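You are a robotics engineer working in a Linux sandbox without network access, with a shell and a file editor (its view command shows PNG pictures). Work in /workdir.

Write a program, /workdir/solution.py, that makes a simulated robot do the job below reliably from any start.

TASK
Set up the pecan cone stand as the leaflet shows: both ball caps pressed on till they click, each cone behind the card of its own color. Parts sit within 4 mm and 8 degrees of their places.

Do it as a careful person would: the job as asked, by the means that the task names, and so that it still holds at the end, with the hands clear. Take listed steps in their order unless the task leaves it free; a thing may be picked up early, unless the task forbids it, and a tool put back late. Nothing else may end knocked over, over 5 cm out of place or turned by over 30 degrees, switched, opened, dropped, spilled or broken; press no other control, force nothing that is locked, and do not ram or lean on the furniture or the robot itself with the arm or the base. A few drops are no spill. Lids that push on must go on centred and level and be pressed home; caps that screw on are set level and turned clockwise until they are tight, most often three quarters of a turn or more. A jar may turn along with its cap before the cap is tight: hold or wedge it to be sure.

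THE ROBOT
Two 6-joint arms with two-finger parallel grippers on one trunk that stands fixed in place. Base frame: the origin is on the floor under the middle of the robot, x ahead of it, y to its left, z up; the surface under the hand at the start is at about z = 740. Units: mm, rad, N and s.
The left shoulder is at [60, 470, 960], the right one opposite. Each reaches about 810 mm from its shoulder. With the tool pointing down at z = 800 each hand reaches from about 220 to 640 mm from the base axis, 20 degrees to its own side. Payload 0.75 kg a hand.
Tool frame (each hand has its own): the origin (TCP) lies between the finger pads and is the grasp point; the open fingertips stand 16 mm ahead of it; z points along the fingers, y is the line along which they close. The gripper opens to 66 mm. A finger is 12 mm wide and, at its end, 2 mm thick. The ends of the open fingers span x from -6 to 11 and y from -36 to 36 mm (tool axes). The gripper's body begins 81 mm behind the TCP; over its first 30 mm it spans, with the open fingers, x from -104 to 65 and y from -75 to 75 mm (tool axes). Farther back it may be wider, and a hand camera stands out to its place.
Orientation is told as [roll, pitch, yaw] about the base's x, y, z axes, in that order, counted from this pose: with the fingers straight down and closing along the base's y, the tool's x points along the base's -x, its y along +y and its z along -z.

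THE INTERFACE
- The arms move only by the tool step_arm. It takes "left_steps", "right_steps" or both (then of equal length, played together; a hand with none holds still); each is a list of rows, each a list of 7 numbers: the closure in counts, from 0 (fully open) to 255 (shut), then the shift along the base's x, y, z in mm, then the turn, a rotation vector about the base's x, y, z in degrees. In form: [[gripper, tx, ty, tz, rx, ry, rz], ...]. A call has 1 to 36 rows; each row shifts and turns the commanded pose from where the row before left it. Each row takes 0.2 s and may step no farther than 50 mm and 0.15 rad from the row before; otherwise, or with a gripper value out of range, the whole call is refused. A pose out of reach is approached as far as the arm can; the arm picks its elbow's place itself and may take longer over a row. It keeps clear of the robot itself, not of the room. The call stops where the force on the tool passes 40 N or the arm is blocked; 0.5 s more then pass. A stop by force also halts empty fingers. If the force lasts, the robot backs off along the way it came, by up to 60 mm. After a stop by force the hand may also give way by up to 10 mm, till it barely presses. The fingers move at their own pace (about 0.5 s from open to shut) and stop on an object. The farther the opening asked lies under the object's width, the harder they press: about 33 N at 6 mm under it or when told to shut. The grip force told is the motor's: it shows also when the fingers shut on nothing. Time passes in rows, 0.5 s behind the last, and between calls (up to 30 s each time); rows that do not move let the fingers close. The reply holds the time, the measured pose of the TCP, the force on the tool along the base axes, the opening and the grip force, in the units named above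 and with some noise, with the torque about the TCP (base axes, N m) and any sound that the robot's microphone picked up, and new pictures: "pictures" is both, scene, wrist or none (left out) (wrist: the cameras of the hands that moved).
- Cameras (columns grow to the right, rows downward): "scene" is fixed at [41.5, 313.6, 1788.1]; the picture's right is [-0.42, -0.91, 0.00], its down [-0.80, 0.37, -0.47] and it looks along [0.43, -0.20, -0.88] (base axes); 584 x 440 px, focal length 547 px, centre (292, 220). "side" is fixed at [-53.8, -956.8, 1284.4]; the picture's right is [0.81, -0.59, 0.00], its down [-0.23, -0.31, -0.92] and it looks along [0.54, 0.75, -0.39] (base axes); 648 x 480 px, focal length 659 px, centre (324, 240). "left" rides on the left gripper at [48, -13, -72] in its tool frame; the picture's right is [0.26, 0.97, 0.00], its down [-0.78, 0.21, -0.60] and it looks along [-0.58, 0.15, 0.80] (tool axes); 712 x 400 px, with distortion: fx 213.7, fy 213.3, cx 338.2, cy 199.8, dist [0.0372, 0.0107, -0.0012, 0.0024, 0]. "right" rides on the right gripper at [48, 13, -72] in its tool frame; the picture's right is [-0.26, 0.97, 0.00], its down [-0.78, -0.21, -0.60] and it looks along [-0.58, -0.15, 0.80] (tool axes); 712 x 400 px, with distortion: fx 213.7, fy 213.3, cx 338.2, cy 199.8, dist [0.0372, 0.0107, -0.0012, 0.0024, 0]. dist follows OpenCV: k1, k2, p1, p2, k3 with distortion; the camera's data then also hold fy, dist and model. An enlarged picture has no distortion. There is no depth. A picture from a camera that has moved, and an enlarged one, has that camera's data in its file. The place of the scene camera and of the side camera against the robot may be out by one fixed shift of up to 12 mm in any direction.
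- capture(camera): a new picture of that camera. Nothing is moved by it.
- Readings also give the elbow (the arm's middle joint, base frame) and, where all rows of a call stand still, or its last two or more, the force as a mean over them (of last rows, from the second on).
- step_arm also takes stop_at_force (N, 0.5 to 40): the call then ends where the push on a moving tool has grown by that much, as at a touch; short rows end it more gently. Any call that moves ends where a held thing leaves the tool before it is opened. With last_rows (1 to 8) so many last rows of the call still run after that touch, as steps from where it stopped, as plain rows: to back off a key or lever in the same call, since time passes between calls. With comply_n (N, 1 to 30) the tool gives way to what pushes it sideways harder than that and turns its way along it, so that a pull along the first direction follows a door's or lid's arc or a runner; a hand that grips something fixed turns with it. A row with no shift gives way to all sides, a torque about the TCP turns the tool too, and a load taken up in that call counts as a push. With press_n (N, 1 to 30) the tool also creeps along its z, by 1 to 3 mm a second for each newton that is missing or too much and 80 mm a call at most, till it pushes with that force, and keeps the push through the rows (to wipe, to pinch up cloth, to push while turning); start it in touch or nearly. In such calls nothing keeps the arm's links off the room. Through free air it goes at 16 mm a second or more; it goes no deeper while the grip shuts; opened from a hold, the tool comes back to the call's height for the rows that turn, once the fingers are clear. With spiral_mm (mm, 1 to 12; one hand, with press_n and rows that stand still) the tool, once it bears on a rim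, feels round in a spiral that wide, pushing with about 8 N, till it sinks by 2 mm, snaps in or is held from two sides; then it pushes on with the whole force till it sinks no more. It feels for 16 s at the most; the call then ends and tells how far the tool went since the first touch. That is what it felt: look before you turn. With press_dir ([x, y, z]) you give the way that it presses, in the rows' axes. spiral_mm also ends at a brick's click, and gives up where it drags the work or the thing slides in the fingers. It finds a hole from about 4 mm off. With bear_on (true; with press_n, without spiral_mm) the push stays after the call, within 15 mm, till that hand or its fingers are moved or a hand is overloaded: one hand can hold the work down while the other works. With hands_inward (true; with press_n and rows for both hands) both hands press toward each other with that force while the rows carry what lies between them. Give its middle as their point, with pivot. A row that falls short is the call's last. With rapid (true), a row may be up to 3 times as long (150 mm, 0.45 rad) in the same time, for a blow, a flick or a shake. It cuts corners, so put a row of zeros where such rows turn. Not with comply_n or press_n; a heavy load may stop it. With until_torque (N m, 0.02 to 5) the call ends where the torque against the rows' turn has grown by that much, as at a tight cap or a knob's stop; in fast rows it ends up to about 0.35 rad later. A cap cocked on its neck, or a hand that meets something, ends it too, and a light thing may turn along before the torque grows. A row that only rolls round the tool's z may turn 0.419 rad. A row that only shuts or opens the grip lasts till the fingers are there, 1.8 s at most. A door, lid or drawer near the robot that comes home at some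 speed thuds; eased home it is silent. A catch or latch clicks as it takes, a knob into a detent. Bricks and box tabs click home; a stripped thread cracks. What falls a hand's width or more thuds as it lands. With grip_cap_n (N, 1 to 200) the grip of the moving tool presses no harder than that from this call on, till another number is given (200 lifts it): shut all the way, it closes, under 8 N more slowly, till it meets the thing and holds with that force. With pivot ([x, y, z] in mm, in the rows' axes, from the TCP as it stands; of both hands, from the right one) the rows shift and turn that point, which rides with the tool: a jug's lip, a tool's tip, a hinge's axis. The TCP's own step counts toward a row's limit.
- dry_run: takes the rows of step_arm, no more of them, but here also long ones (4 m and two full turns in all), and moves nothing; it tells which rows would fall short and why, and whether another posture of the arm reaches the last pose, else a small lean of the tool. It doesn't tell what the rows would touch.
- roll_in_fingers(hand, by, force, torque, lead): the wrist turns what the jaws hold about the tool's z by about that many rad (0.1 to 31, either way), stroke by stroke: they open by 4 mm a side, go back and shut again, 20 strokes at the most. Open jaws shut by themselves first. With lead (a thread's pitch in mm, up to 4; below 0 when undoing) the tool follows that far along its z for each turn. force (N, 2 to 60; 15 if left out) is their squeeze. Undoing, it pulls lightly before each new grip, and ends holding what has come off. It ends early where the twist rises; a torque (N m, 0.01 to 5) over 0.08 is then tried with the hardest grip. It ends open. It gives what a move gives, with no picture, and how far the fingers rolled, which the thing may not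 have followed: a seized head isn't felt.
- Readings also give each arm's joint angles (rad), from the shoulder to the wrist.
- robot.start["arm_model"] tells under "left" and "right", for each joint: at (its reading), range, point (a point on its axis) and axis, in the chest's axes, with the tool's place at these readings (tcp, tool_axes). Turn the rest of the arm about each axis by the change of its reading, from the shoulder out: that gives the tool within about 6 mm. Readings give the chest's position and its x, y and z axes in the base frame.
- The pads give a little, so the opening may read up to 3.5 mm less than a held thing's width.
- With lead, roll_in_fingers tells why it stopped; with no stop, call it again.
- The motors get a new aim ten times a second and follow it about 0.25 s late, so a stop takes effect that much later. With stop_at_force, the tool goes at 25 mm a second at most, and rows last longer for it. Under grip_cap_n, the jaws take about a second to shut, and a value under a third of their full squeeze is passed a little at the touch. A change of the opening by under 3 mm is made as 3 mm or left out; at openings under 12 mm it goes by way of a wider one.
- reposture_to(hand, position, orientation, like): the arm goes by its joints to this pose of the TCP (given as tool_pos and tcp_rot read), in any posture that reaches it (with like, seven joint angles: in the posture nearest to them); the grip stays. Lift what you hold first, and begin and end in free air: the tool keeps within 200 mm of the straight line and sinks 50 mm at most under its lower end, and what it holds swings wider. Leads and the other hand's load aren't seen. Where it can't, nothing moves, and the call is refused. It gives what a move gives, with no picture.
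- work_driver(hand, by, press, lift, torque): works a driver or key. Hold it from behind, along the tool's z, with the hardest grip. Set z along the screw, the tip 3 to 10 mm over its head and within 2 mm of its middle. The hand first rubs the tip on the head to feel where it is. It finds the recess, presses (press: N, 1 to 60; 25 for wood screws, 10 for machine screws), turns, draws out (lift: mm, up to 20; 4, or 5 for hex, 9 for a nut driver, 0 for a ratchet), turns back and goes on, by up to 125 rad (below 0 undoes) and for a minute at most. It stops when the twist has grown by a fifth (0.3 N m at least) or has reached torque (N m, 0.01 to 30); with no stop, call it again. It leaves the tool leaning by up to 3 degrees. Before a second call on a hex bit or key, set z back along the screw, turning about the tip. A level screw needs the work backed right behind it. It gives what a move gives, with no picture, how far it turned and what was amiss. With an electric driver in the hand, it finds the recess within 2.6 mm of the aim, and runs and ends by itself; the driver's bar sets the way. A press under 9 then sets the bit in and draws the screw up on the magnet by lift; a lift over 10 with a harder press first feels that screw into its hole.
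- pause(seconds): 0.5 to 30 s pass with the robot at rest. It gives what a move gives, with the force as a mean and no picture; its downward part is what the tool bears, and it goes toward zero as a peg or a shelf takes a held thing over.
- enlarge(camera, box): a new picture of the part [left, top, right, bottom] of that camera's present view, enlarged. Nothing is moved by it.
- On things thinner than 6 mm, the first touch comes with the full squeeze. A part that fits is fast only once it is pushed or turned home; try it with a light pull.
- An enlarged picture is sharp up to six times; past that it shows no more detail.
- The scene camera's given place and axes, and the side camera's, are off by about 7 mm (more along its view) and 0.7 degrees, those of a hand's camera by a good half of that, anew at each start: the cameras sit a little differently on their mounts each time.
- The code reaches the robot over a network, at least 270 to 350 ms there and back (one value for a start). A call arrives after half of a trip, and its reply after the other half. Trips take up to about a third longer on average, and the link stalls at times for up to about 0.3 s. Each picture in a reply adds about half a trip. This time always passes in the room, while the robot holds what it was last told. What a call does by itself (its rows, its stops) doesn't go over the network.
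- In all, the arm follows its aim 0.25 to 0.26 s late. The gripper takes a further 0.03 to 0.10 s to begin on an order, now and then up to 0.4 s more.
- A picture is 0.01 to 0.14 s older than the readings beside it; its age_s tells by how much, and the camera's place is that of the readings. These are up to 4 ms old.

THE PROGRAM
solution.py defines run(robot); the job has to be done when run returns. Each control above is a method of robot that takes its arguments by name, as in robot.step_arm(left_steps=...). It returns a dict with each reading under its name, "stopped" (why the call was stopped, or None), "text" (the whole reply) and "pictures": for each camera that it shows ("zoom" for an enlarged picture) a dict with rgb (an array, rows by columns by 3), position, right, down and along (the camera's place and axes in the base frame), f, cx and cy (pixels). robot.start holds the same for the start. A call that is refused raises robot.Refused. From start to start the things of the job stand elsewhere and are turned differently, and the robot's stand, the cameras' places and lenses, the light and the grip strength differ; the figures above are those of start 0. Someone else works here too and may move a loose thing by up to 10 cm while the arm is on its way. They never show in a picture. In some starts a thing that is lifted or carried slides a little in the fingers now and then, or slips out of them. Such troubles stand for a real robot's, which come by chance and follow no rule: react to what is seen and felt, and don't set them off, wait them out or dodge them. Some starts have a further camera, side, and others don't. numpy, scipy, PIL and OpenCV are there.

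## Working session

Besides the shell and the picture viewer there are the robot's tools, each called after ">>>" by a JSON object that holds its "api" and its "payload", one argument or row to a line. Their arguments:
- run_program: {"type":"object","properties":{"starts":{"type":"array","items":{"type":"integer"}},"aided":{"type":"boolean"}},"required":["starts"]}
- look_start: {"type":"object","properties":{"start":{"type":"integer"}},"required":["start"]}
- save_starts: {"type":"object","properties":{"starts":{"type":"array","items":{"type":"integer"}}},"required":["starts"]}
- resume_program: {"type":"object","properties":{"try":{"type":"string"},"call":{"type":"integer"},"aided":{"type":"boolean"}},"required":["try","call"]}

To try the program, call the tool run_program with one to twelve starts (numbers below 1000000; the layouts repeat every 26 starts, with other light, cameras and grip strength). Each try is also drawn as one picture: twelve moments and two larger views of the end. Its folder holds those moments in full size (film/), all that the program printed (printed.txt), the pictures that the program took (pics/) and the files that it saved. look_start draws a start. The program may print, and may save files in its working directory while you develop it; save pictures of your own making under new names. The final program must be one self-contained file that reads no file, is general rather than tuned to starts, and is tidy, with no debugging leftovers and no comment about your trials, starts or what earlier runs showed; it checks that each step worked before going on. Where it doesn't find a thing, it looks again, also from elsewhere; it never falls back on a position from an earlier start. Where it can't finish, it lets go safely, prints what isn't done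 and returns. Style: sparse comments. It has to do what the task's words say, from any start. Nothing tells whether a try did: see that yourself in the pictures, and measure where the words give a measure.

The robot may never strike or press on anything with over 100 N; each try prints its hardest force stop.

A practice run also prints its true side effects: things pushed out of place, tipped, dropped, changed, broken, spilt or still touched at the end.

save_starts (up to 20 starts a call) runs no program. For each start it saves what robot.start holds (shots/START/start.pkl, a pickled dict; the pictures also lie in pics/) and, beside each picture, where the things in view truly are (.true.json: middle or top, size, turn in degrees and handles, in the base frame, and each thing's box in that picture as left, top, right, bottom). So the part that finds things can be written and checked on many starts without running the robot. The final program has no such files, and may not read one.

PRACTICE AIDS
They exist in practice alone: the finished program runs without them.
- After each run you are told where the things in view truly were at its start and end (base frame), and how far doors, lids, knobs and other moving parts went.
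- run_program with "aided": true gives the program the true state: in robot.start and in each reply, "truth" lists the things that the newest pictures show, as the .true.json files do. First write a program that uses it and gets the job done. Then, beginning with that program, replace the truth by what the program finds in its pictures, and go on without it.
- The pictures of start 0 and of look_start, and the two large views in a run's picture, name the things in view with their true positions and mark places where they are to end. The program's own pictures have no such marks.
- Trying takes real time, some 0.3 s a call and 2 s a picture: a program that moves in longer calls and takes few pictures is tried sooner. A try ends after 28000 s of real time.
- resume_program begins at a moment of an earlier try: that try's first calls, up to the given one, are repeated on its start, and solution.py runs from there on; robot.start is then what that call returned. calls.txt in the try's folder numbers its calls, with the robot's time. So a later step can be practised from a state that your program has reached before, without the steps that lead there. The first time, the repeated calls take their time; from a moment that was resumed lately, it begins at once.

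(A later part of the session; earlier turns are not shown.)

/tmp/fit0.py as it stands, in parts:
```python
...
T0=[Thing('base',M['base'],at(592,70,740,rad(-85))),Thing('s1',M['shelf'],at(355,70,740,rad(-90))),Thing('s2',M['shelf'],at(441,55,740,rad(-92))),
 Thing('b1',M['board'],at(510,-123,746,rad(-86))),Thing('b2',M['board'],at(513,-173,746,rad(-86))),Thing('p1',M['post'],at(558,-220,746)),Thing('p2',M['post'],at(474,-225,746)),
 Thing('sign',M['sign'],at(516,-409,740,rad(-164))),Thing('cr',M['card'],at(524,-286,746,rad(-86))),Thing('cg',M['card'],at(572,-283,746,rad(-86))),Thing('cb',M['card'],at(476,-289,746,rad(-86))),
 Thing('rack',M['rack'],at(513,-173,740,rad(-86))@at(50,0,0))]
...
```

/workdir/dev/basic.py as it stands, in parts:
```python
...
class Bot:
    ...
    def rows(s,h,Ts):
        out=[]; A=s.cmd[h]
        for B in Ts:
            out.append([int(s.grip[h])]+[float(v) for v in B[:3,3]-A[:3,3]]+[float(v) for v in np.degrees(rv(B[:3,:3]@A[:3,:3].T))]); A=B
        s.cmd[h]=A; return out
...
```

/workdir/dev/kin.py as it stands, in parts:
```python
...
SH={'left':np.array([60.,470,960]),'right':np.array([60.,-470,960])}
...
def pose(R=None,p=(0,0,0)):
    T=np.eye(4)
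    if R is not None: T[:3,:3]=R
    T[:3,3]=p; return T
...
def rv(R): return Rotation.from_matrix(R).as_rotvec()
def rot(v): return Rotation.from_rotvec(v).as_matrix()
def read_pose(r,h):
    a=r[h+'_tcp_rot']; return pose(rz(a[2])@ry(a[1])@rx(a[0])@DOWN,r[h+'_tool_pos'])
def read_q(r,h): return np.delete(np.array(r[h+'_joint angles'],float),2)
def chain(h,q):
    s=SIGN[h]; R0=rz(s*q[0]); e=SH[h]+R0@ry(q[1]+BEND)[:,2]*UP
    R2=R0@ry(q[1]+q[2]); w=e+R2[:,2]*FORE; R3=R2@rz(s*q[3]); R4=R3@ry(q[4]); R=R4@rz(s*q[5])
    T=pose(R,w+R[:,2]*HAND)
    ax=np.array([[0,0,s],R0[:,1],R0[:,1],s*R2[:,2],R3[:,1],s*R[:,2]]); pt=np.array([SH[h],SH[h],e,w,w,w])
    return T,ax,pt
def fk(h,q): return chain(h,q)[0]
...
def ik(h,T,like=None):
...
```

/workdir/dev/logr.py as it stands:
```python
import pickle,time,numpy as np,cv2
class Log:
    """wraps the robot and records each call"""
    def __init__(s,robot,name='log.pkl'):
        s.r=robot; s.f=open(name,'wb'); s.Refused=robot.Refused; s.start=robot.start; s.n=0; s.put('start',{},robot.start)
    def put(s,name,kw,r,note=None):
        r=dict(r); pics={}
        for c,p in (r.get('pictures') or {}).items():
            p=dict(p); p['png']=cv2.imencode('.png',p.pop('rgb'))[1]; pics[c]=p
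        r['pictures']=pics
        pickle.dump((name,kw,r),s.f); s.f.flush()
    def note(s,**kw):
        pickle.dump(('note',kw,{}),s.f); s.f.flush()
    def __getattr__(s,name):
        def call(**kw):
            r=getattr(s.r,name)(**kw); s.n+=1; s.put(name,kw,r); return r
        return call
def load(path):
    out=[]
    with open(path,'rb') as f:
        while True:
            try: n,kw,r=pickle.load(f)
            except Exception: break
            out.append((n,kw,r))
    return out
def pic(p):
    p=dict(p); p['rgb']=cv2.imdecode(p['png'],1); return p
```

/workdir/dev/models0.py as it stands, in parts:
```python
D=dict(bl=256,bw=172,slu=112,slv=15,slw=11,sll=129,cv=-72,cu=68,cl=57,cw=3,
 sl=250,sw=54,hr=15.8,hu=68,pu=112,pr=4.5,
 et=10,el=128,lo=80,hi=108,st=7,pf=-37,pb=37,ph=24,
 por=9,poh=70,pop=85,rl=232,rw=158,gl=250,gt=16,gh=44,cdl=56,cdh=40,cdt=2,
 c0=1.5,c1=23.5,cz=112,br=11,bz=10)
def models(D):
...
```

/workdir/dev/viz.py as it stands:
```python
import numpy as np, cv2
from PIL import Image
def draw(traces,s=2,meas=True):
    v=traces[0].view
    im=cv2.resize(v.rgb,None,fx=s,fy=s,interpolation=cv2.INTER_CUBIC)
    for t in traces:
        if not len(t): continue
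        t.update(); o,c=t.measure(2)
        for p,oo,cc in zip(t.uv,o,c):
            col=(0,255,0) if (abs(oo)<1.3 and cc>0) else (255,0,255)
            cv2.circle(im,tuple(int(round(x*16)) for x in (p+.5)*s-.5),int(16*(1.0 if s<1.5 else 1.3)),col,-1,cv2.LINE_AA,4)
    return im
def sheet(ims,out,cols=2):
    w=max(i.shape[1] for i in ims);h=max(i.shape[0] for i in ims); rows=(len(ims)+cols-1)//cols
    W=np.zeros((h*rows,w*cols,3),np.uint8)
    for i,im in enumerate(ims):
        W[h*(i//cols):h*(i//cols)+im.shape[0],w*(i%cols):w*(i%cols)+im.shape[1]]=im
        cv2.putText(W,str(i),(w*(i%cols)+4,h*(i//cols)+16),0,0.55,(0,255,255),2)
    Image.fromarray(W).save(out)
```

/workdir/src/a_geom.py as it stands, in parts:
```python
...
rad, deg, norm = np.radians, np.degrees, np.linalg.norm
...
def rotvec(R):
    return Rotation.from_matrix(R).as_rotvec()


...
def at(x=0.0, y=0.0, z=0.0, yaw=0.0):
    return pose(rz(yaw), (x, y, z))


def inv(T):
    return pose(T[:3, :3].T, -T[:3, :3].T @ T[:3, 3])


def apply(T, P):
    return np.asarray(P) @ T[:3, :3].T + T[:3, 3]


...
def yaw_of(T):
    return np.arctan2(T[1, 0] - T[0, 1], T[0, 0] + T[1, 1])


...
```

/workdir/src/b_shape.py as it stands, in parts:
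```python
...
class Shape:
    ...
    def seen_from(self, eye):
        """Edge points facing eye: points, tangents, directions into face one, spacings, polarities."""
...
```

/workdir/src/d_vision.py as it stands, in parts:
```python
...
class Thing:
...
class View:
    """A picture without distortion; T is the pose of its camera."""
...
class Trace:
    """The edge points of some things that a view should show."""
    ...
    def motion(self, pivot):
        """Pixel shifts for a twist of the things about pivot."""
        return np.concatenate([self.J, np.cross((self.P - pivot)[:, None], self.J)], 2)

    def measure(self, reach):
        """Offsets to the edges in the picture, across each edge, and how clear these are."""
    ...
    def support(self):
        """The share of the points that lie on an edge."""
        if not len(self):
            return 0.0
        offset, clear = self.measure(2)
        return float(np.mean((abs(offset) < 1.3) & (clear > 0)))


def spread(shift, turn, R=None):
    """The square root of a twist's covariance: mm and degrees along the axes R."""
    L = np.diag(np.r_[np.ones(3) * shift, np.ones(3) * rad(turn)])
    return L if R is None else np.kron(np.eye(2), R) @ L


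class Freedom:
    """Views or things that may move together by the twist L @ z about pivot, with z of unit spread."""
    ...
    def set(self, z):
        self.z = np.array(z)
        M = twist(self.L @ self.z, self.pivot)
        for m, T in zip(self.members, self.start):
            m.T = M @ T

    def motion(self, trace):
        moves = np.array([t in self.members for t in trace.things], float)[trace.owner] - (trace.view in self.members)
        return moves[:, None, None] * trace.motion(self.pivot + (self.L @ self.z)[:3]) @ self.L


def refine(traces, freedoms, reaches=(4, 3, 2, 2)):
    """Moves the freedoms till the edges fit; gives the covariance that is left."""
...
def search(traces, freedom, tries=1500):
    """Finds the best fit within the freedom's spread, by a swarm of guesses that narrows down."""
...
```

View /tmp/a.png

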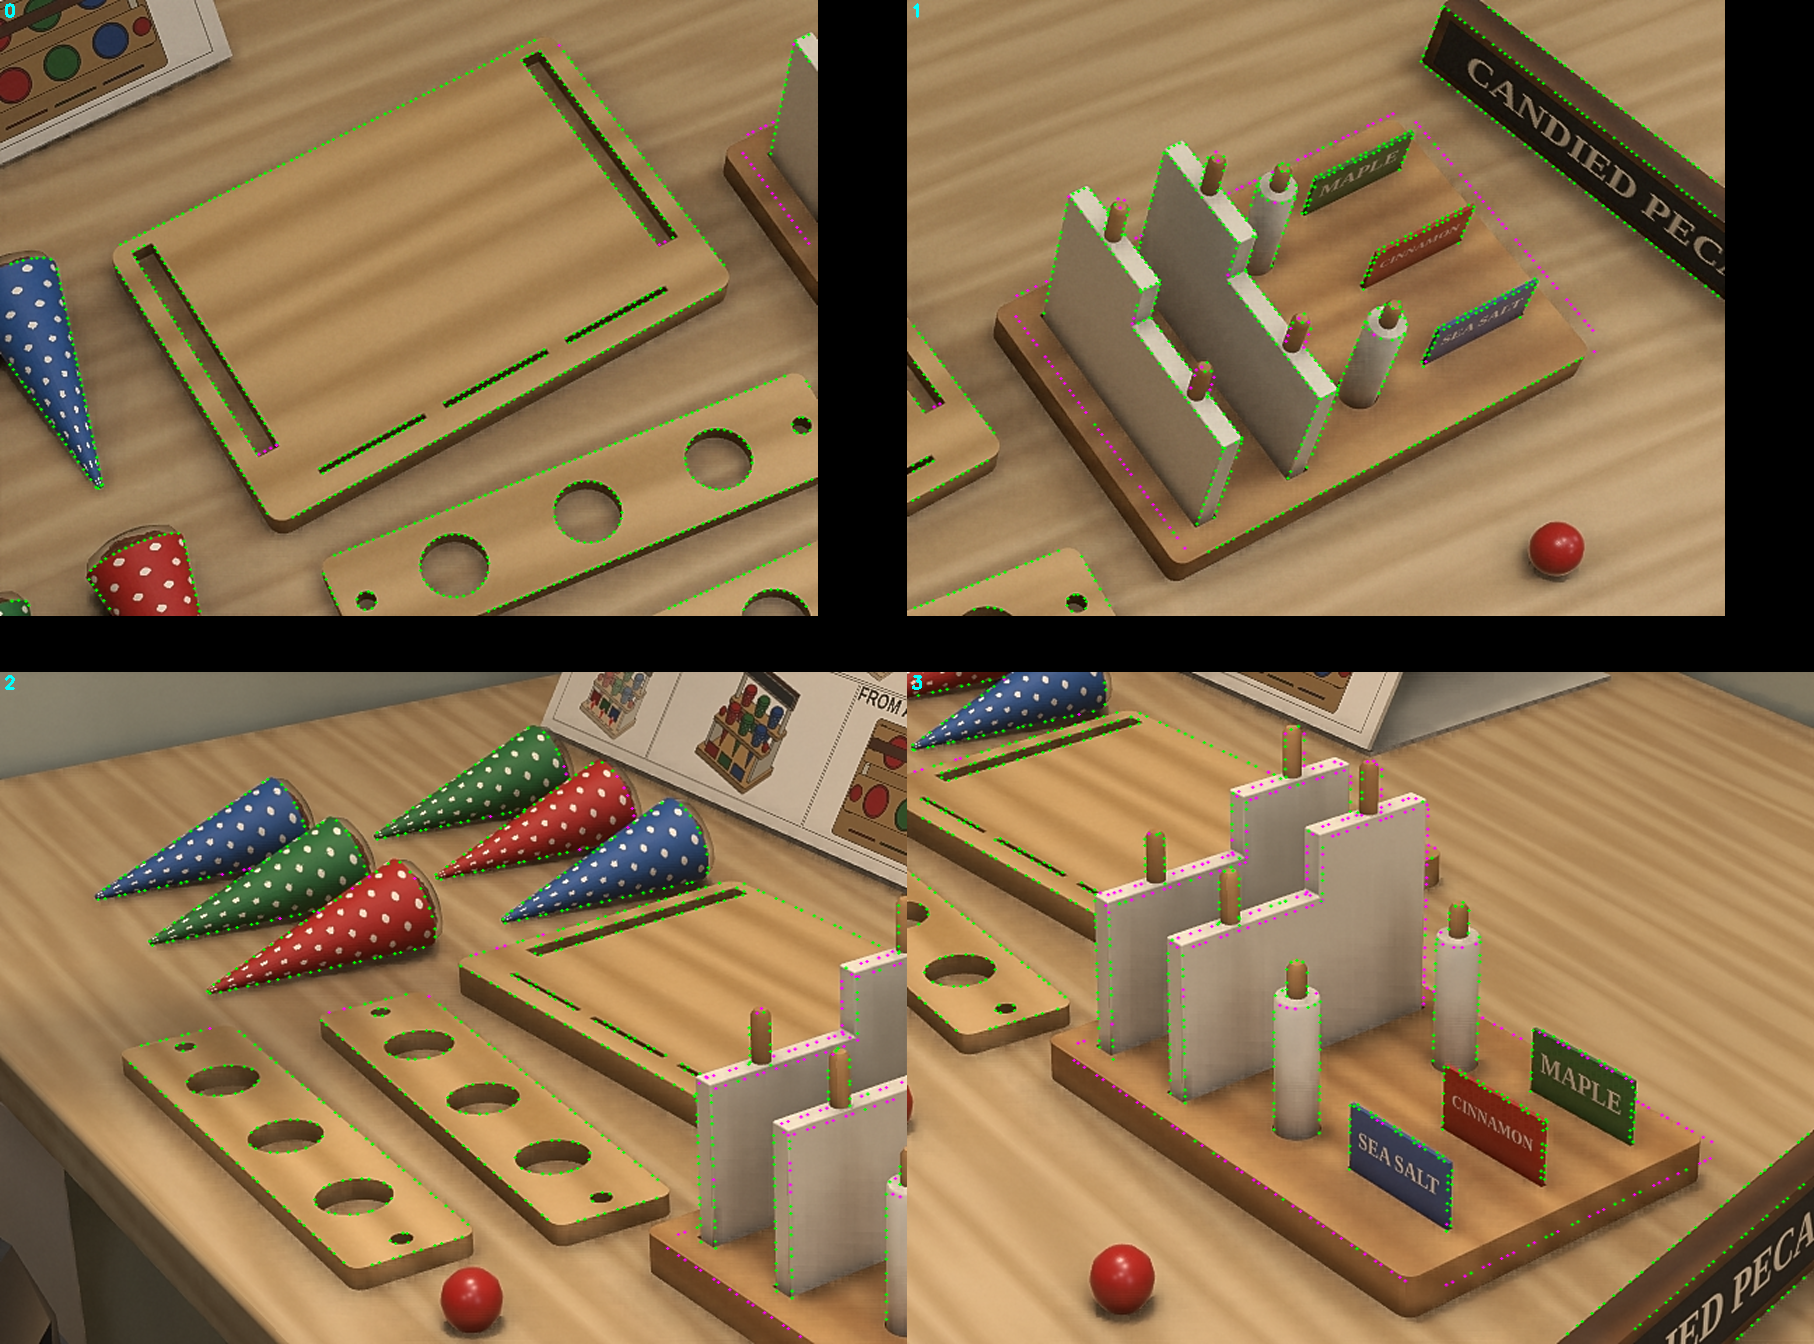

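```bash
cd /workdir; cat > dev/dimfit.py <<'E'
from scipy.spatial import cKDTree
def dimfit(views,things,FS,D,keys,iters=6,reach=4,others=(),most=900,prior=2.0,builder=None):
    builder=builder or models
    M=builder(D); kind={}
    for t in things: kind[t]=t.kind
    for it in range(iters):
        M=builder(D)
        for t in things: t.shape=M[t.kind]
        MP={k:builder({**D,k:D[k]+0.01}) for k in keys}; builder(D)
        J,r,w=[],[],[]
        for v in views:
            tr=Trace(v,things,others,most=most,pitch=4)
            if not len(tr): continue
            o,c=tr.measure(reach if it<iters-2 else 2.5)
            Jd=np.zeros((len(tr),len(keys)))
            for i,t in enumerate(things):
                m=tr.owner==i
                if not m.any(): continue
                eye=apply(inv(t.T),v.eye); E=t.shape.seen_from(eye); idx=cKDTree(E[:,:3]).query(tr.rows[m,:3])[1]
                for j,k in enumerate(keys):
                    E2=MP[k][t.kind].seen_from(eye)
                    if E2.shape!=E.shape: continue
                    dP=((E2-E)[idx,:3]/0.01)@t.T[:3,:3].T
                    Jd[m,j]=np.einsum('ni,nij,nj->n',tr.across[m],tr.J[m],dP)
            J.append(np.hstack([np.einsum("ni,nij->nj",tr.across,f.motion(tr)) for f in FS]+[Jd*prior])); r.append(o); w.append(c)
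        J,r,w=np.vstack(J),np.concatenate(r),np.concatenate(w)
        z=np.concatenate([f.z for f in FS]+[np.zeros(len(keys))]); step=0*z
        for sc in (3,2,1.2):
            W=w/(1+((r-J@step)/sc)**2)**2; H=(J.T*W)@J+np.eye(len(z)); step=np.linalg.solve(H,J.T@(W*r)-z)
        cuts=np.cumsum([len(f.z) for f in FS]); parts=np.split(z+step,cuts)
        for f,p in zip(FS,parts): f.set(p)
        for k,d in zip(keys,parts[-1]): D[k]+=d*prior
    sd=np.sqrt(np.diag(np.linalg.inv(H)))[-len(keys):]*prior
    M=builder(D)
    for t in things: t.shape=M[t.kind]
    print('rms',np.sqrt((W*(r-J@step)**2).sum()/W.sum()),'  '.join(f'{k}={D[k]:.2f}({s:.2f})' for k,s in zip(keys,sd)))
E
cat > /tmp/fit1.py <<'E'
__name__='x'
exec(open('/tmp/fit0.py').read()); exec(open('dev/dimfit.py').read())
for t in T0: t.kind=[k for k in M if M[k] is t.shape][0]
rk=T0[11]; rk.T=rk.T@at(-4,-1,0); D['rw']=156; D['lo']=81; D['hi']=109; D['ph']=23
for P_ in ([365,-98,740],[368,-232,740]):
    t=Thing('cap',M['cap'],at(*P_)); t.kind='cap'
    F=Freedom([t],spread([15,15,.01],0.01),t.middle); search([Trace(v,[t]) for v in sc+sd],F); refine([Trace(v,[t]) for v in sc+sd],[F]); print(t.T[:3,3]); T0.append(t)
FS=[Freedom(V,spread(10,0.7),V[0].eye) for V in (sc,sd)]+[Freedom([t],spread([1,1,.01],[.01,.01,.7]) if t.name not in('rack','cb','cone') else spread([5,5,.01],[.01,.01,.7]),t.middle) for t in T0]
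keys=[k for k in D if k not in('bl','sl','gl')]
dimfit(sc+sd,T0,FS,D,keys,8,5)
for t in T0: print(t.name,(inv(rk.T)@t.T)[:3,3],deg(yaw_of(inv(rk.T)@t.T)),t.T[:3,3])
pickle.dump(([t.T for t in T0],[v.T for v in sc+sd],D),open('/tmp/fit1.pkl','wb'))
sheet([draw([Trace(v,T0,most=900)],1.4) for v in (sc[8],sc[-1],sd[3],sd[-2])],'/tmp/a.png')
E
python3 /tmp/fit1.py | tail -23
```

```text
[ 354.97 -100.61  740.  ]
[ 368.86 -265.37  740.  ]
rms 0.2536500035878677 bw=172.00(0.08)  slu=112.11(0.03)  slv=14.08(0.08)  slw=11.32(0.04)  sll=129.66(0.16)  cv=-72.08(0.04)  cu=68.00(2.00)  cl=57.00(2.00)  cw=2.92(0.04)  sw=54.11(0.03)  hr=15.96(0.02)  hu=68.09(0.03)  pu=112.15(0.05)  pr=4.62(0.03)  et=9.63(0.04)  el=127.75(0.07)  lo=81.82(0.05)  hi=109.89(0.06)  st=6.21(0.06)  pf=-36.01(0.06)  pb=36.14(0.08)  ph=22.52(0.07)  por=8.97(0.03)  poh=71.37(0.12)  pop=85.18(0.16)  rl=232.57(0.10)  rw=156.19(0.10)  gt=15.69(0.05)  gh=43.74(0.06)  cdl=55.81(0.10)  cdh=40.02(0.07)  cdt=2.04(0.04)  c0=1.34(0.02)  c1=24.01(0.02)  cz=112.77(0.07)  br=11.74(0.04)  bz=10.92(0.12)
base [-281.13   93.35   -0.02] 1.5238487864641752 [591.94  70.94 739.98]
s1 [-295.73 -143.19   -0.01] -3.566127972089556 [354.96  70.59 740.  ]
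s2 [-274.86  -58.02   -0.  ] -5.565732097593437 [441.28  55.13 740.  ]
b1 [-93.09  -0.89   6.  ] -0.053176002840251695 [ 509.77 -122.67  746.  ]
b2 [-43.03  -0.93   6.  ] -0.05225138853631154 [ 512.88 -172.63  746.  ]
p1 [ 7.12 41.27  6.  ] 86.3821497867964 [ 558.16 -220.02  746.  ]
p2 [  6.98 -42.96   5.99] 86.38214945645667 [ 474.09 -225.19  746.  ]
sign [193.52 -12.98  -0.  ] -77.66670279418595 [ 515.78 -409.48  740.  ]
cr [71.03  3.25  6.  ] -0.10085635616656342 [ 524.25 -286.2   746.  ]
cg [71.06 51.34  6.  ] -0.15387399769985036 [ 572.25 -283.2   746.  ]
cb [ 70.94 -44.89   5.99] -0.09766118645379182 [ 476.2  -289.15  746.  ]
rack [0. 0. 0.] 0.0 [ 516.52 -215.52  740.  ]
cone [-477.97  -92.01    1.5 ] 86.44571444766487 [394.53 255.69 741.51]
cone [-553.93  -87.22    1.49] 86.50411162489507 [394.53 331.8  741.5 ]
cone [-629.79  -82.17    1.5 ] 86.61717577782869 [394.78 407.83 741.5 ]
cone [-467.87   68.22    1.51] 86.47586906140332 [555.08 255.73 741.51]
cone [-543.76   73.36    1.5 ] 86.87909758242779 [555.43 331.79 741.5 ]
cone [-619.6    78.14    1.51] 87.00134546030269 [555.41 407.78 741.5 ]
cap [-123.4  -153.64   -0.01] 86.38216890238674 [ 355.4  -102.06  740.  ]
cap [  40.56 -151.42   -0.01] 86.38216891382999 [ 367.97 -265.55  740.  ]
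```

View /tmp/a.png

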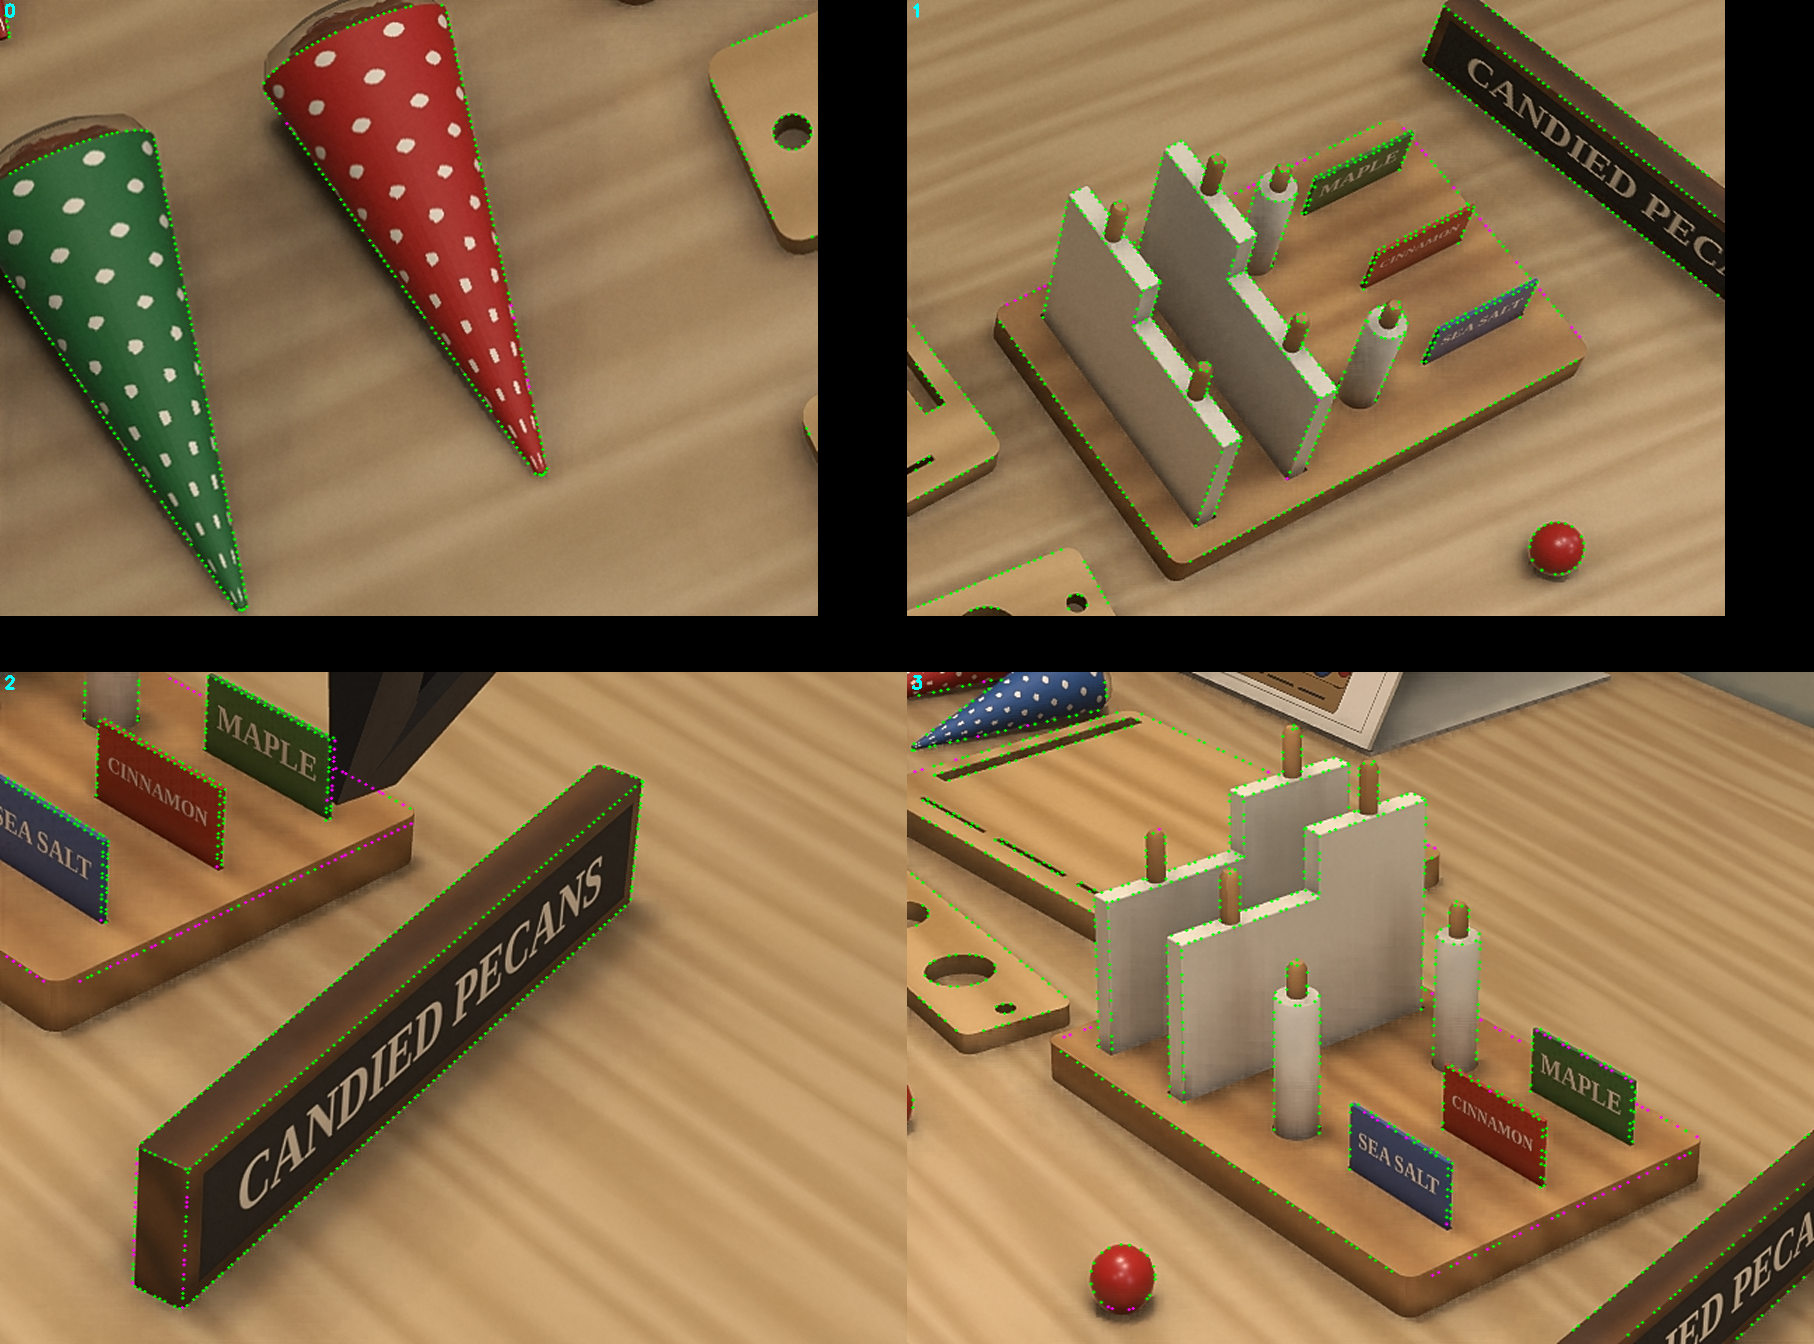

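```bash
cd /workdir
cat > /tmp/fit2.py <<'E'
import sys,json,time,pickle; sys.path.insert(0,'/workdir/dev')
from kin import read_pose,read_q,fk,ik,jac
for f in ('src/a_geom.py','src/b_shape.py','src/d_vision.py','dev/models0.py'): exec(open('/workdir/'+f).read())
from logr import load,pic; from viz import *
np.set_printoptions(precision=2,suppress=True,linewidth=160)
TT,_,D=pickle.load(open('/tmp/fit1.pkl','rb')); M=models(D)
kinds=['base','shelf','shelf','board','board','post','post','sign','card','card','card','rack']+['cone']*6+['cap']*2
T0=[Thing(k,M[k],T) for k,T in zip(kinds,TT)]
L=load('runs/006_start0/log.pkl')
out=[];ims=[]
for i,(n,kw,r) in enumerate(L):
    if n=='step_arm': last=r
    if n=='enlarge' and kw['camera'] in('left','right'):
        h=kw['camera']; v=View(pic(r['pictures']['zoom'])); C0=v.T.copy(); Tr=read_pose(last,h)
        things=T0 if i<90 else T0[1:]
        F=Freedom([v],spread(6,3.5),Tr[:3,3]); 
        tr=Trace(v,things)
        if len(tr)<50: print(i,h,'few'); continue
        search([tr],F,3000); tr=Trace(v,things); refine([tr],[F],(6,4,3)); tr=Trace(v,things); C=refine([tr],[F])
        Ttrue=v.T@inv(C0)@Tr; E=inv(Tr)@Ttrue
        print(i,h,len(tr),'%.2f'%tr.support(),'dp',Ttrue[:3,3]-Tr[:3,3],'tool dp',E[:3,3],'rot tool',deg(rotvec(E[:3,:3])),'q',read_q(last,h))
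        out.append((h,read_q(last,h),Tr,Ttrue,tr.support(),len(tr))); ims.append(draw([tr],0.8))
pickle.dump(out,open('/tmp/fit2.pkl','wb')); sheet(ims[:12],'/tmp/a.png',3)
E
time python3 /tmp/fit2.py | sort -k2,2 -s
```

```text
25 left 388 0.77 dp [-3.7  -7.05  3.46] tool dp [-5.2   5.71 -3.97] rot tool [ 0.2   2.16 -0.33] q [ 0.7   0.78  1.18 -0.24  0.83 -1.86]
29 left 331 0.74 dp [-3.74 -4.51  2.  ] tool dp [-5.92  0.72 -1.67] rot tool [-0.39  2.59 -1.48] q [ 0.66  1.14  0.23  0.04  1.32 -1.59]
33 left 400 0.95 dp [-0.49 -3.57  3.67] tool dp [ 0.02 -4.33 -2.77] rot tool [-1.18 -1.7  -0.51] q [ 0.62  0.58  1.2  -0.03  0.95  0.79]
37 left 400 0.84 dp [-1.37 -3.81  1.94] tool dp [-4.31 -0.69 -1.05] rot tool [-0.58  2.75 -0.77] q [ 0.37  0.4   1.47  0.23  1.07 -1.41]
41 left 400 0.92 dp [-4.41 -3.67  0.78] tool dp [-5.33 -2.19  0.47] rot tool [ 0.98  2.2  -0.14] q [ 0.39  0.14  1.96  0.56  0.81 -2.  ]
45 left 400 0.86 dp [-0.43 -5.99  3.97] tool dp [-6.36  0.1  -3.35] rot tool [-1.41  1.75 -0.16] q [ 0.44  0.35  1.72 -0.04  0.78 -1.03]
49 left 400 0.94 dp [ 2.29 -1.81  2.79] tool dp [-2.32 -1.93 -2.69] rot tool [-2.34 -1.58 -1.36] q [0.52 0.53 1.3  0.02 1.28 0.53]
53 left 400 0.83 dp [ 1.07 -1.58  2.59] tool dp [-1.95 -1.64 -1.97] rot tool [-2.29 -0.06 -0.41] q [ 0.41  0.14  1.86  0.21  0.93 -0.01]
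57 left 400 0.90 dp [ 0.79 -3.81  2.12] tool dp [-3.94 -1.19 -1.64] rot tool [-2.67  1.23 -1.55] q [ 0.63  0.57  1.13  0.09  1.36 -0.47]
61 left 390 0.85 dp [-2.81 -6.86  2.46] tool dp [-7.33 -2.39 -1.21] rot tool [-0.88  1.59 -0.01] q [ 0.48  0.69  1.26  0.14  0.75 -1.14]
65 left 400 0.83 dp [ 1.13 -3.91  3.06] tool dp [-2.86 -3.52 -2.32] rot tool [-1.72 -0.33  0.02] q [0.45 0.49 1.72 0.04 0.72 0.11]
69 left 317 0.68 dp [-0.92 -2.53  0.49] tool dp [-1.11 -2.48  0.36] rot tool [-1.65  0.75 -0.48] q [ 0.53  0.99  0.77  0.28  1.03 -0.33]
73 left 400 0.77 dp [-0.52 -2.11  0.71] tool dp [-1.38 -1.82 -0.  ] rot tool [-2.45  0.68 -1.76] q [ 0.57  1.19  0.28  0.25  1.44 -0.3 ]
77 left 400 0.83 dp [-1.23 -4.13 -0.5 ] tool dp [-3.19 -1.95  2.19] rot tool [-2.    2.34 -1.93] q [ 0.47  1.21  0.23  0.39  1.52 -0.86]
81 left 81 0.85 dp [-1.29 -0.12 -0.72] tool dp [ 0.95  1.12 -0.21] rot tool [-0.63  0.47 -0.37] q [0.55 0.95 0.94 0.15 0.44 1.3 ]
85 left 230 0.69 dp [-0.35 -5.84 -3.71] tool dp [ 1.61 -4.14  5.32] rot tool [-0.42 -2.37 -1.12] q [0.62 1.03 0.77 0.16 0.74 0.35]
89 left 400 0.93 dp [-6.17 -8.68  1.41] tool dp [ 4.68 -9.67  0.37] rot tool [0.38 1.03 0.58] q [ 0.46  0.44  2.01  2.02  0.27 -1.6 ]
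93 left few
97 left 207 0.67 dp [-2.71 -3.75 -3.55] tool dp [-0.6  -2.35  5.3 ] rot tool [-1.68  2.28 -1.44] q [ 0.53  1.13  0.66  0.55  1.27 -0.82]
101 left few
105 left few
109 left few
113 left 93 0.75 dp [-4.17  0.7   1.67] tool dp [ 2.07 -3.17 -2.52] rot tool [-2.28  1.29 -0.32] q [ 0.47  1.1   0.58  0.57  1.   -0.53]
117 left few
121 left few
125 left 233 0.64 dp [-4.47 -5.39 10.27] tool dp [ -3.78 -10.75  -4.98] rot tool [-3.06  3.22  0.14] q [ 0.38  0.55  1.55  0.87  0.77 -0.78]
26 right 400 0.94 dp [-4.09 -6.66  8.69] tool dp [  4.88   3.49 -10.03] rot tool [-0.21 -1.25  4.55] q [ 0.66  0.2   1.79 -0.33  0.76 -1.39]
30 right 400 0.94 dp [-4.82 -2.55 10.54] tool dp [  2.41   0.23 -11.61] rot tool [-1.19  0.22  4.43] q [0.43 0.07 2.09 0.25 0.68 0.41]
34 right 400 0.81 dp [-2.93 -2.99 10.42] tool dp [  1.62   0.65 -11.09] rot tool [-0.62 -0.28  4.27] q [ 0.41  0.26  1.76  0.03  0.88 -1.22]
38 right 400 0.87 dp [-0.12 -2.22 11.74] tool dp [  1.62   0.73 -11.82] rot tool [-0.27 -1.28  3.82] q [ 0.41  0.29  1.62  0.02  1.18 -1.72]
42 right 400 0.82 dp [ -0.16 -11.77   9.06] tool dp [11.38  2.99 -9.07] rot tool [-0.04 -4.22  3.83] q [ 0.39  0.13  1.86 -0.02  1.12 -1.45]
46 right 400 0.86 dp [-4.01 -5.85 10.59] tool dp [  4.17   0.22 -12.04] rot tool [-1.39 -1.38  3.73] q [ 0.34  0.41  1.39  0.18  1.15 -0.68]
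50 right 400 0.89 dp [  0.61 -10.19  10.15] tool dp [  4.79  -1.22 -13.52] rot tool [ 0.53 -1.63  4.2 ] q [ 0.44  0.49  1.5   0.54  0.79 -1.91]
54 right 400 0.86 dp [-3.32 -5.44 11.31] tool dp [  4.     0.73 -12.33] rot tool [-1.53 -1.25  3.75] q [ 0.54  0.53  1.29  0.14  1.17 -0.58]
58 right 400 0.85 dp [-4.95 -3.58 10.26] tool dp [  3.01  -0.2  -11.56] rot tool [-1.41 -0.55  4.16] q [ 0.26  0.35  1.66  0.2   0.9  -0.18]
62 right 400 0.91 dp [-5.48 -7.57  7.93] tool dp [  6.3   -0.71 -10.49] rot tool [-0.93 -1.29  4.5 ] q [ 0.38  0.28  1.72 -0.04  0.68 -0.84]
66 right 244 0.91 dp [-2.89 -3.7  10.82] tool dp [  3.31   2.   -11.14] rot tool [-1.1  -1.5   4.03] q [ 0.53  0.03  2.07  0.05  0.98 -0.9 ]
70 right 400 0.88 dp [-3.74 -3.75 11.24] tool dp [  4.58   2.02 -11.38] rot tool [-1.64 -1.3   3.55] q [ 0.67  0.37  1.47  0.01  1.28 -0.52]
74 right 400 0.86 dp [-4.89 -3.88 10.74] tool dp [  4.67   0.52 -11.5 ] rot tool [-1.73 -0.63  3.78] q [ 0.6   0.39  1.47 -0.    1.15 -0.21]
78 right 400 0.91 dp [-3.52 -2.29 10.34] tool dp [  3.88   2.39 -10.19] rot tool [-1.44 -1.12  3.72] q [ 0.68  0.36  1.57 -0.1   1.25 -0.63]
82 right 400 0.84 dp [-6.78 -3.92  9.01] tool dp [  5.46   1.61 -10.49] rot tool [-1.53 -0.73  4.06] q [ 0.63 -0.01  1.92 -0.2   1.02 -0.35]
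86 right 400 0.88 dp [-3.11 -6.15 10.13] tool dp [  4.22   1.33 -11.42] rot tool [-1.02 -1.47  4.13] q [ 0.72  0.2   1.77  0.03  0.93 -0.87]
90 right 400 0.84 dp [-3.8  -5.75 10.2 ] tool dp [  5.19   1.74 -11.03] rot tool [-1.2  -1.61  3.78] q [ 0.74  0.66  1.06 -0.14  1.22 -0.89]
94 right 400 0.93 dp [-7.67 -2.63  7.99] tool dp [  4.51  -1.42 -10.35] rot tool [-1.11  0.79  3.91] q [ 0.72  0.54  1.19 -0.21  1.1   0.64]
98 right 400 0.91 dp [-3.75 -8.25  9.73] tool dp [  4.1   -0.31 -12.65] rot tool [-1.04 -1.27  4.15] q [ 0.61  0.54  1.28  0.21  0.91 -0.74]
102 right 400 0.92 dp [-3.94 -5.37 11.18] tool dp [  5.04   1.04 -11.95] rot tool [-1.39 -1.54  3.31] q [ 0.55  0.67  0.9  -0.01  1.43 -0.74]
106 right 400 0.89 dp [-2.39 -6.97 10.41] tool dp [  4.3    0.77 -11.98] rot tool [-0.66 -1.69  4.05] q [ 0.58  0.47  1.37  0.11  1.02 -1.14]
110 right 400 0.90 dp [-3.99 -3.33 12.1 ] tool dp [  5.11  -0.24 -12.14] rot tool [-1.86  0.    2.53] q [0.62 0.98 0.27 0.08 1.87 0.18]
114 right 400 0.91 dp [-6.89 -6.08  7.67] tool dp [  5.38  -0.71 -10.68] rot tool [-1.26 -0.05  4.41] q [ 0.82  0.37  1.55 -0.27  0.83  0.08]
118 right 400 0.94 dp [-4.84 -0.72 12.17] tool dp [  3.93  -1.69 -12.4 ] rot tool [-1.54  1.02  3.12] q [0.4  0.81 0.71 0.05 1.56 0.84]
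122 right 400 0.94 dp [-4.97 -0.42 11.87] tool dp [  4.22  -1.28 -12.1 ] rot tool [-1.41  1.02  3.15] q [0.44 0.81 0.7  0.05 1.55 0.85]
126 right 400 0.84 dp [-0.33 -3.35 12.02] tool dp [  2.9    0.73 -12.12] rot tool [-0.5  -1.6   3.73] q [ 0.43  0.29  1.57 -0.    1.2  -1.61]
real	0m32.294s
user	0m31.105s
sys	0m1.410s
```

View /tmp/a.png

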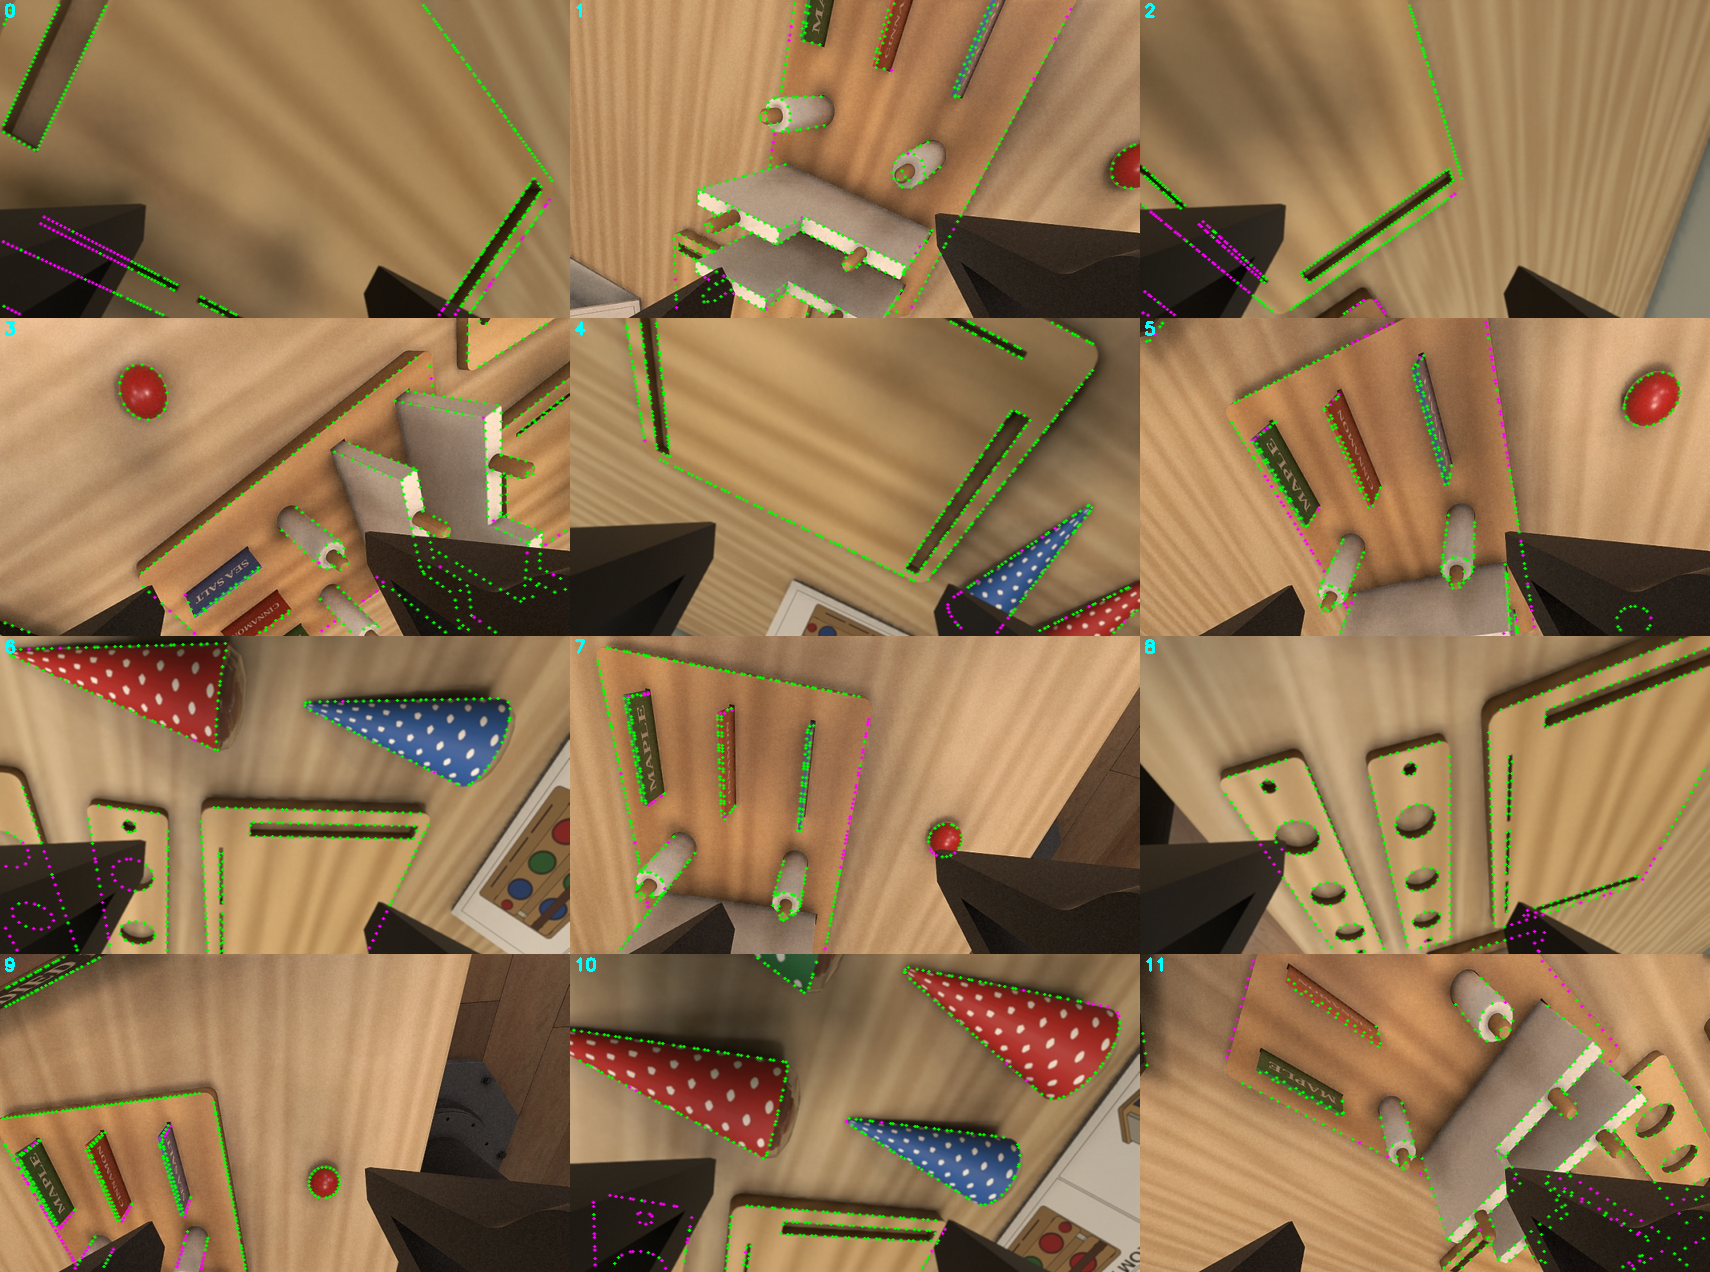

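```bash
cd /workdir; cat > /tmp/cal.py <<'E'
import sys,pickle; sys.path.insert(0,'/workdir/dev')
from kin import *
from scipy.optimize import least_squares
np.set_printoptions(precision=2,suppress=True,linewidth=160)
out=pickle.load(open('/tmp/fit2.pkl','rb'))
def grav(h,q):
    T,ax,pt=chain(h,q); e,w=pt[2],pt[3]
    ms=[(0.8,1,SH[h]+0.69*(e-SH[h])),(0.73,2,e+0.55*(w-e)),(0.115,4,w+T[:3,2]*46),(0.42,5,w+T[:3,2]*94-T[:3,0]*34),(0.17,5,w+T[:3,2]*150)]
    tau=np.zeros(6)
    for m,j,c in ms:
        for k in range(j+1): tau[k]+=np.cross((c-pt[k])/1000,[0,0,-9.81*m])@ax[k]
    return tau
for h in ('left','right'):
    S=[o for o in out if o[0]==h and o[4]>0.75 and o[5]>300]
    print(h,'fk vs read',np.std([fk(h,o[1])[:3,3]-o[2][:3,3] for o in S],0),np.mean([fk(h,o[1])[:3,3]-o[2][:3,3] for o in S],0))
    for mode in (0,1,2):
        def res(x,full=False):
            R=[]
            for _,q,Tr,Tt,_,_ in S:
                q=ik(h,Tr,q); g=grav(h,q)
                qq=q+x[:6]/100
                if mode>=1: qq=qq+x[12:18]/100*g
                if mode>=2: qq=qq+x[18:24]/100*np.tanh(g/0.03)*[0,0,0,1,1,1]
                T=fk(h,qq)@pose(rot(x[9:12]/100),x[6:9])
                cam=np.array([48,0,-72,1.]); 
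                R.append(np.r_[(T@cam-Tt@cam)[:3],100*rv(T[:3,:3]@Tt[:3,:3].T)*2])
            R=np.array(R)
            return R if full else np.r_[R.ravel(),x[:6]/10,x[6:9]/6,x[9:12]/1.0,x[12:]/10]
        s=least_squares(res,np.zeros(24),loss='soft_l1',f_scale=0.5); R=res(s.x,True)
        print(mode,'dq deg',np.degrees(s.x[:6]/100),'mount',s.x[6:9],np.degrees(s.x[9:12]/100),'flex',s.x[12:18],s.x[18:],'\n   rms mm',np.sqrt((R[:,:3]**2).mean(0)),'deg',np.degrees(np.sqrt((R[:,3:]**2).mean(0))/200))
E
python3 /tmp/cal.py
```

```text
left fk vs read [0.29 0.44 0.33] [ 0.34 -0.15 -0.27]Traceback (most recent call last):
  File "/tmp/cal.py", line 29, in <module>
    s=least_squares(res,np.zeros(24),loss='soft_l1',f_scale=0.5); R=res(s.x,True)
    return func(*args, **kwargs)
    vector_fun = VectorFunction(
        fun_wrapped,
    ...<6 lines>...
        workers=workers
    )
    self._update_fun()
    ~~~~~~~~~~~~~~~~^^
    self.f = self.fun_wrapped(xp_copy(self.x))
             ~~~~~~~~~~~~~~~~^^^^^^^^^^^^^^^^^
    return np.atleast_1d(self.fun(x))
                         ~~~~~~~~^^^
    return self.f(x, *self.args, **self.kwargs)
           ~~~~~~^^^^^^^^^^^^^^^^^^^^^^^^^^^^^^
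  File "/tmp/cal.py", line 20, in res
    q=ik(h,Tr,q); g=grav(h,q)
                    ~~~~^^^^^
  File "/tmp/cal.py", line 7, in grav
    T,ax,pt=chain(h,q); e,w=pt[2],pt[3]
            ~~~~~^^^^^
  File "/workdir/dev/kin.py", line 22, in chain
    s=SIGN[h]; R0=rz(s*q[0]); e=SH[h]+R0@ry(q[1]+BEND)[:,2]*UP
                       ~^^^
TypeError: 'NoneType' object is not subscriptable
```

```bash
cd /workdir; sed -i 's/q=ik(h,Tr,q); g=grav(h,q)/q=q+np.linalg.solve((lambda J:J.T@J+np.eye(6)*1.0)(jac(h,q)*np.array([1,1,1,200,200,200])[:,None]),(jac(h,q)*np.array([1,1,1,200,200,200])[:,None]).T@np.r_[Tr[:3,3]-fk(h,q)[:3,3],200*rv(Tr[:3,:3]@fk(h,q)[:3,:3].T)]) if False else q; g=grav(h,q)/' /tmp/cal.py; time python3 /tmp/cal.py
```

```text
left fk vs read [0.29 0.44 0.33] [ 0.34 -0.15 -0.27]
0 dq deg [ 1.29  0.02 -0.1  -3.04 -0.23  3.46] mount [-2.01  0.09 -2.67] [-0.06  0.14 -0.02] flex [0. 0. 0. 0. 0. 0.] [0. 0. 0. 0. 0. 0.] 
   rms mm [0.44 0.7  0.69] deg [0.18 0.18 0.15]
1 dq deg [ 1.3  -0.52  0.3  -3.03 -0.21  3.51] mount [-2.29  0.12 -1.6 ] [-0.03  0.06 -0.02] flex [ 0.    0.09 -0.21  1.19  1.19 -4.01] [0. 0. 0. 0. 0. 0.] 
   rms mm [0.3  0.68 0.58] deg [0.21 0.14 0.12]
2 dq deg [ 1.31 -0.52  0.25 -3.04 -0.27  3.54] mount [-2.21  0.17 -1.55] [-0.03  0.06 -0.02] flex [ 0.    0.09 -0.19  1.59  0.34  1.67] [ 0.   -0.    0.   -0.06  0.34 -0.36] 
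   rms mm [0.27 0.69 0.57] deg [0.21 0.13 0.11]
right fk vs read [0.3  0.29 0.37] [ 0.22  0.21 -0.07]
0 dq deg [-0.68 -0.44  0.29  1.89  0.23  2.43] mount [ 3.57  0.11 -9.15] [-0.11 -0.4   0.02] flex [0. 0. 0. 0. 0. 0.] [0. 0. 0. 0. 0. 0.] 
   rms mm [0.79 2.53 1.04] deg [0.57 0.12 0.11]
1 dq deg [-0.68 -0.54  0.39  1.89  0.29  2.43] mount [ 3.6   0.08 -9.07] [-0.12 -0.4   0.02] flex [-0.    0.02 -0.05  0.22 -0.46 -2.74] [0. 0. 0. 0. 0. 0.] 
   rms mm [0.8  2.52 1.04] deg [0.57 0.12 0.11]
2 dq deg [-0.68 -0.54  0.4   1.89  0.22  2.43] mount [ 3.56  0.11 -9.07] [-0.12 -0.41  0.02] flex [-0.    0.02 -0.06 -0.27 -0.52 -1.59] [ 0.    0.   -0.    0.09  0.15 -0.04] 
   rms mm [0.8  2.52 1.04] deg [0.57 0.13 0.1 ]
real	0m32.865s
user	0m32.986s
sys	0m0.064s
```

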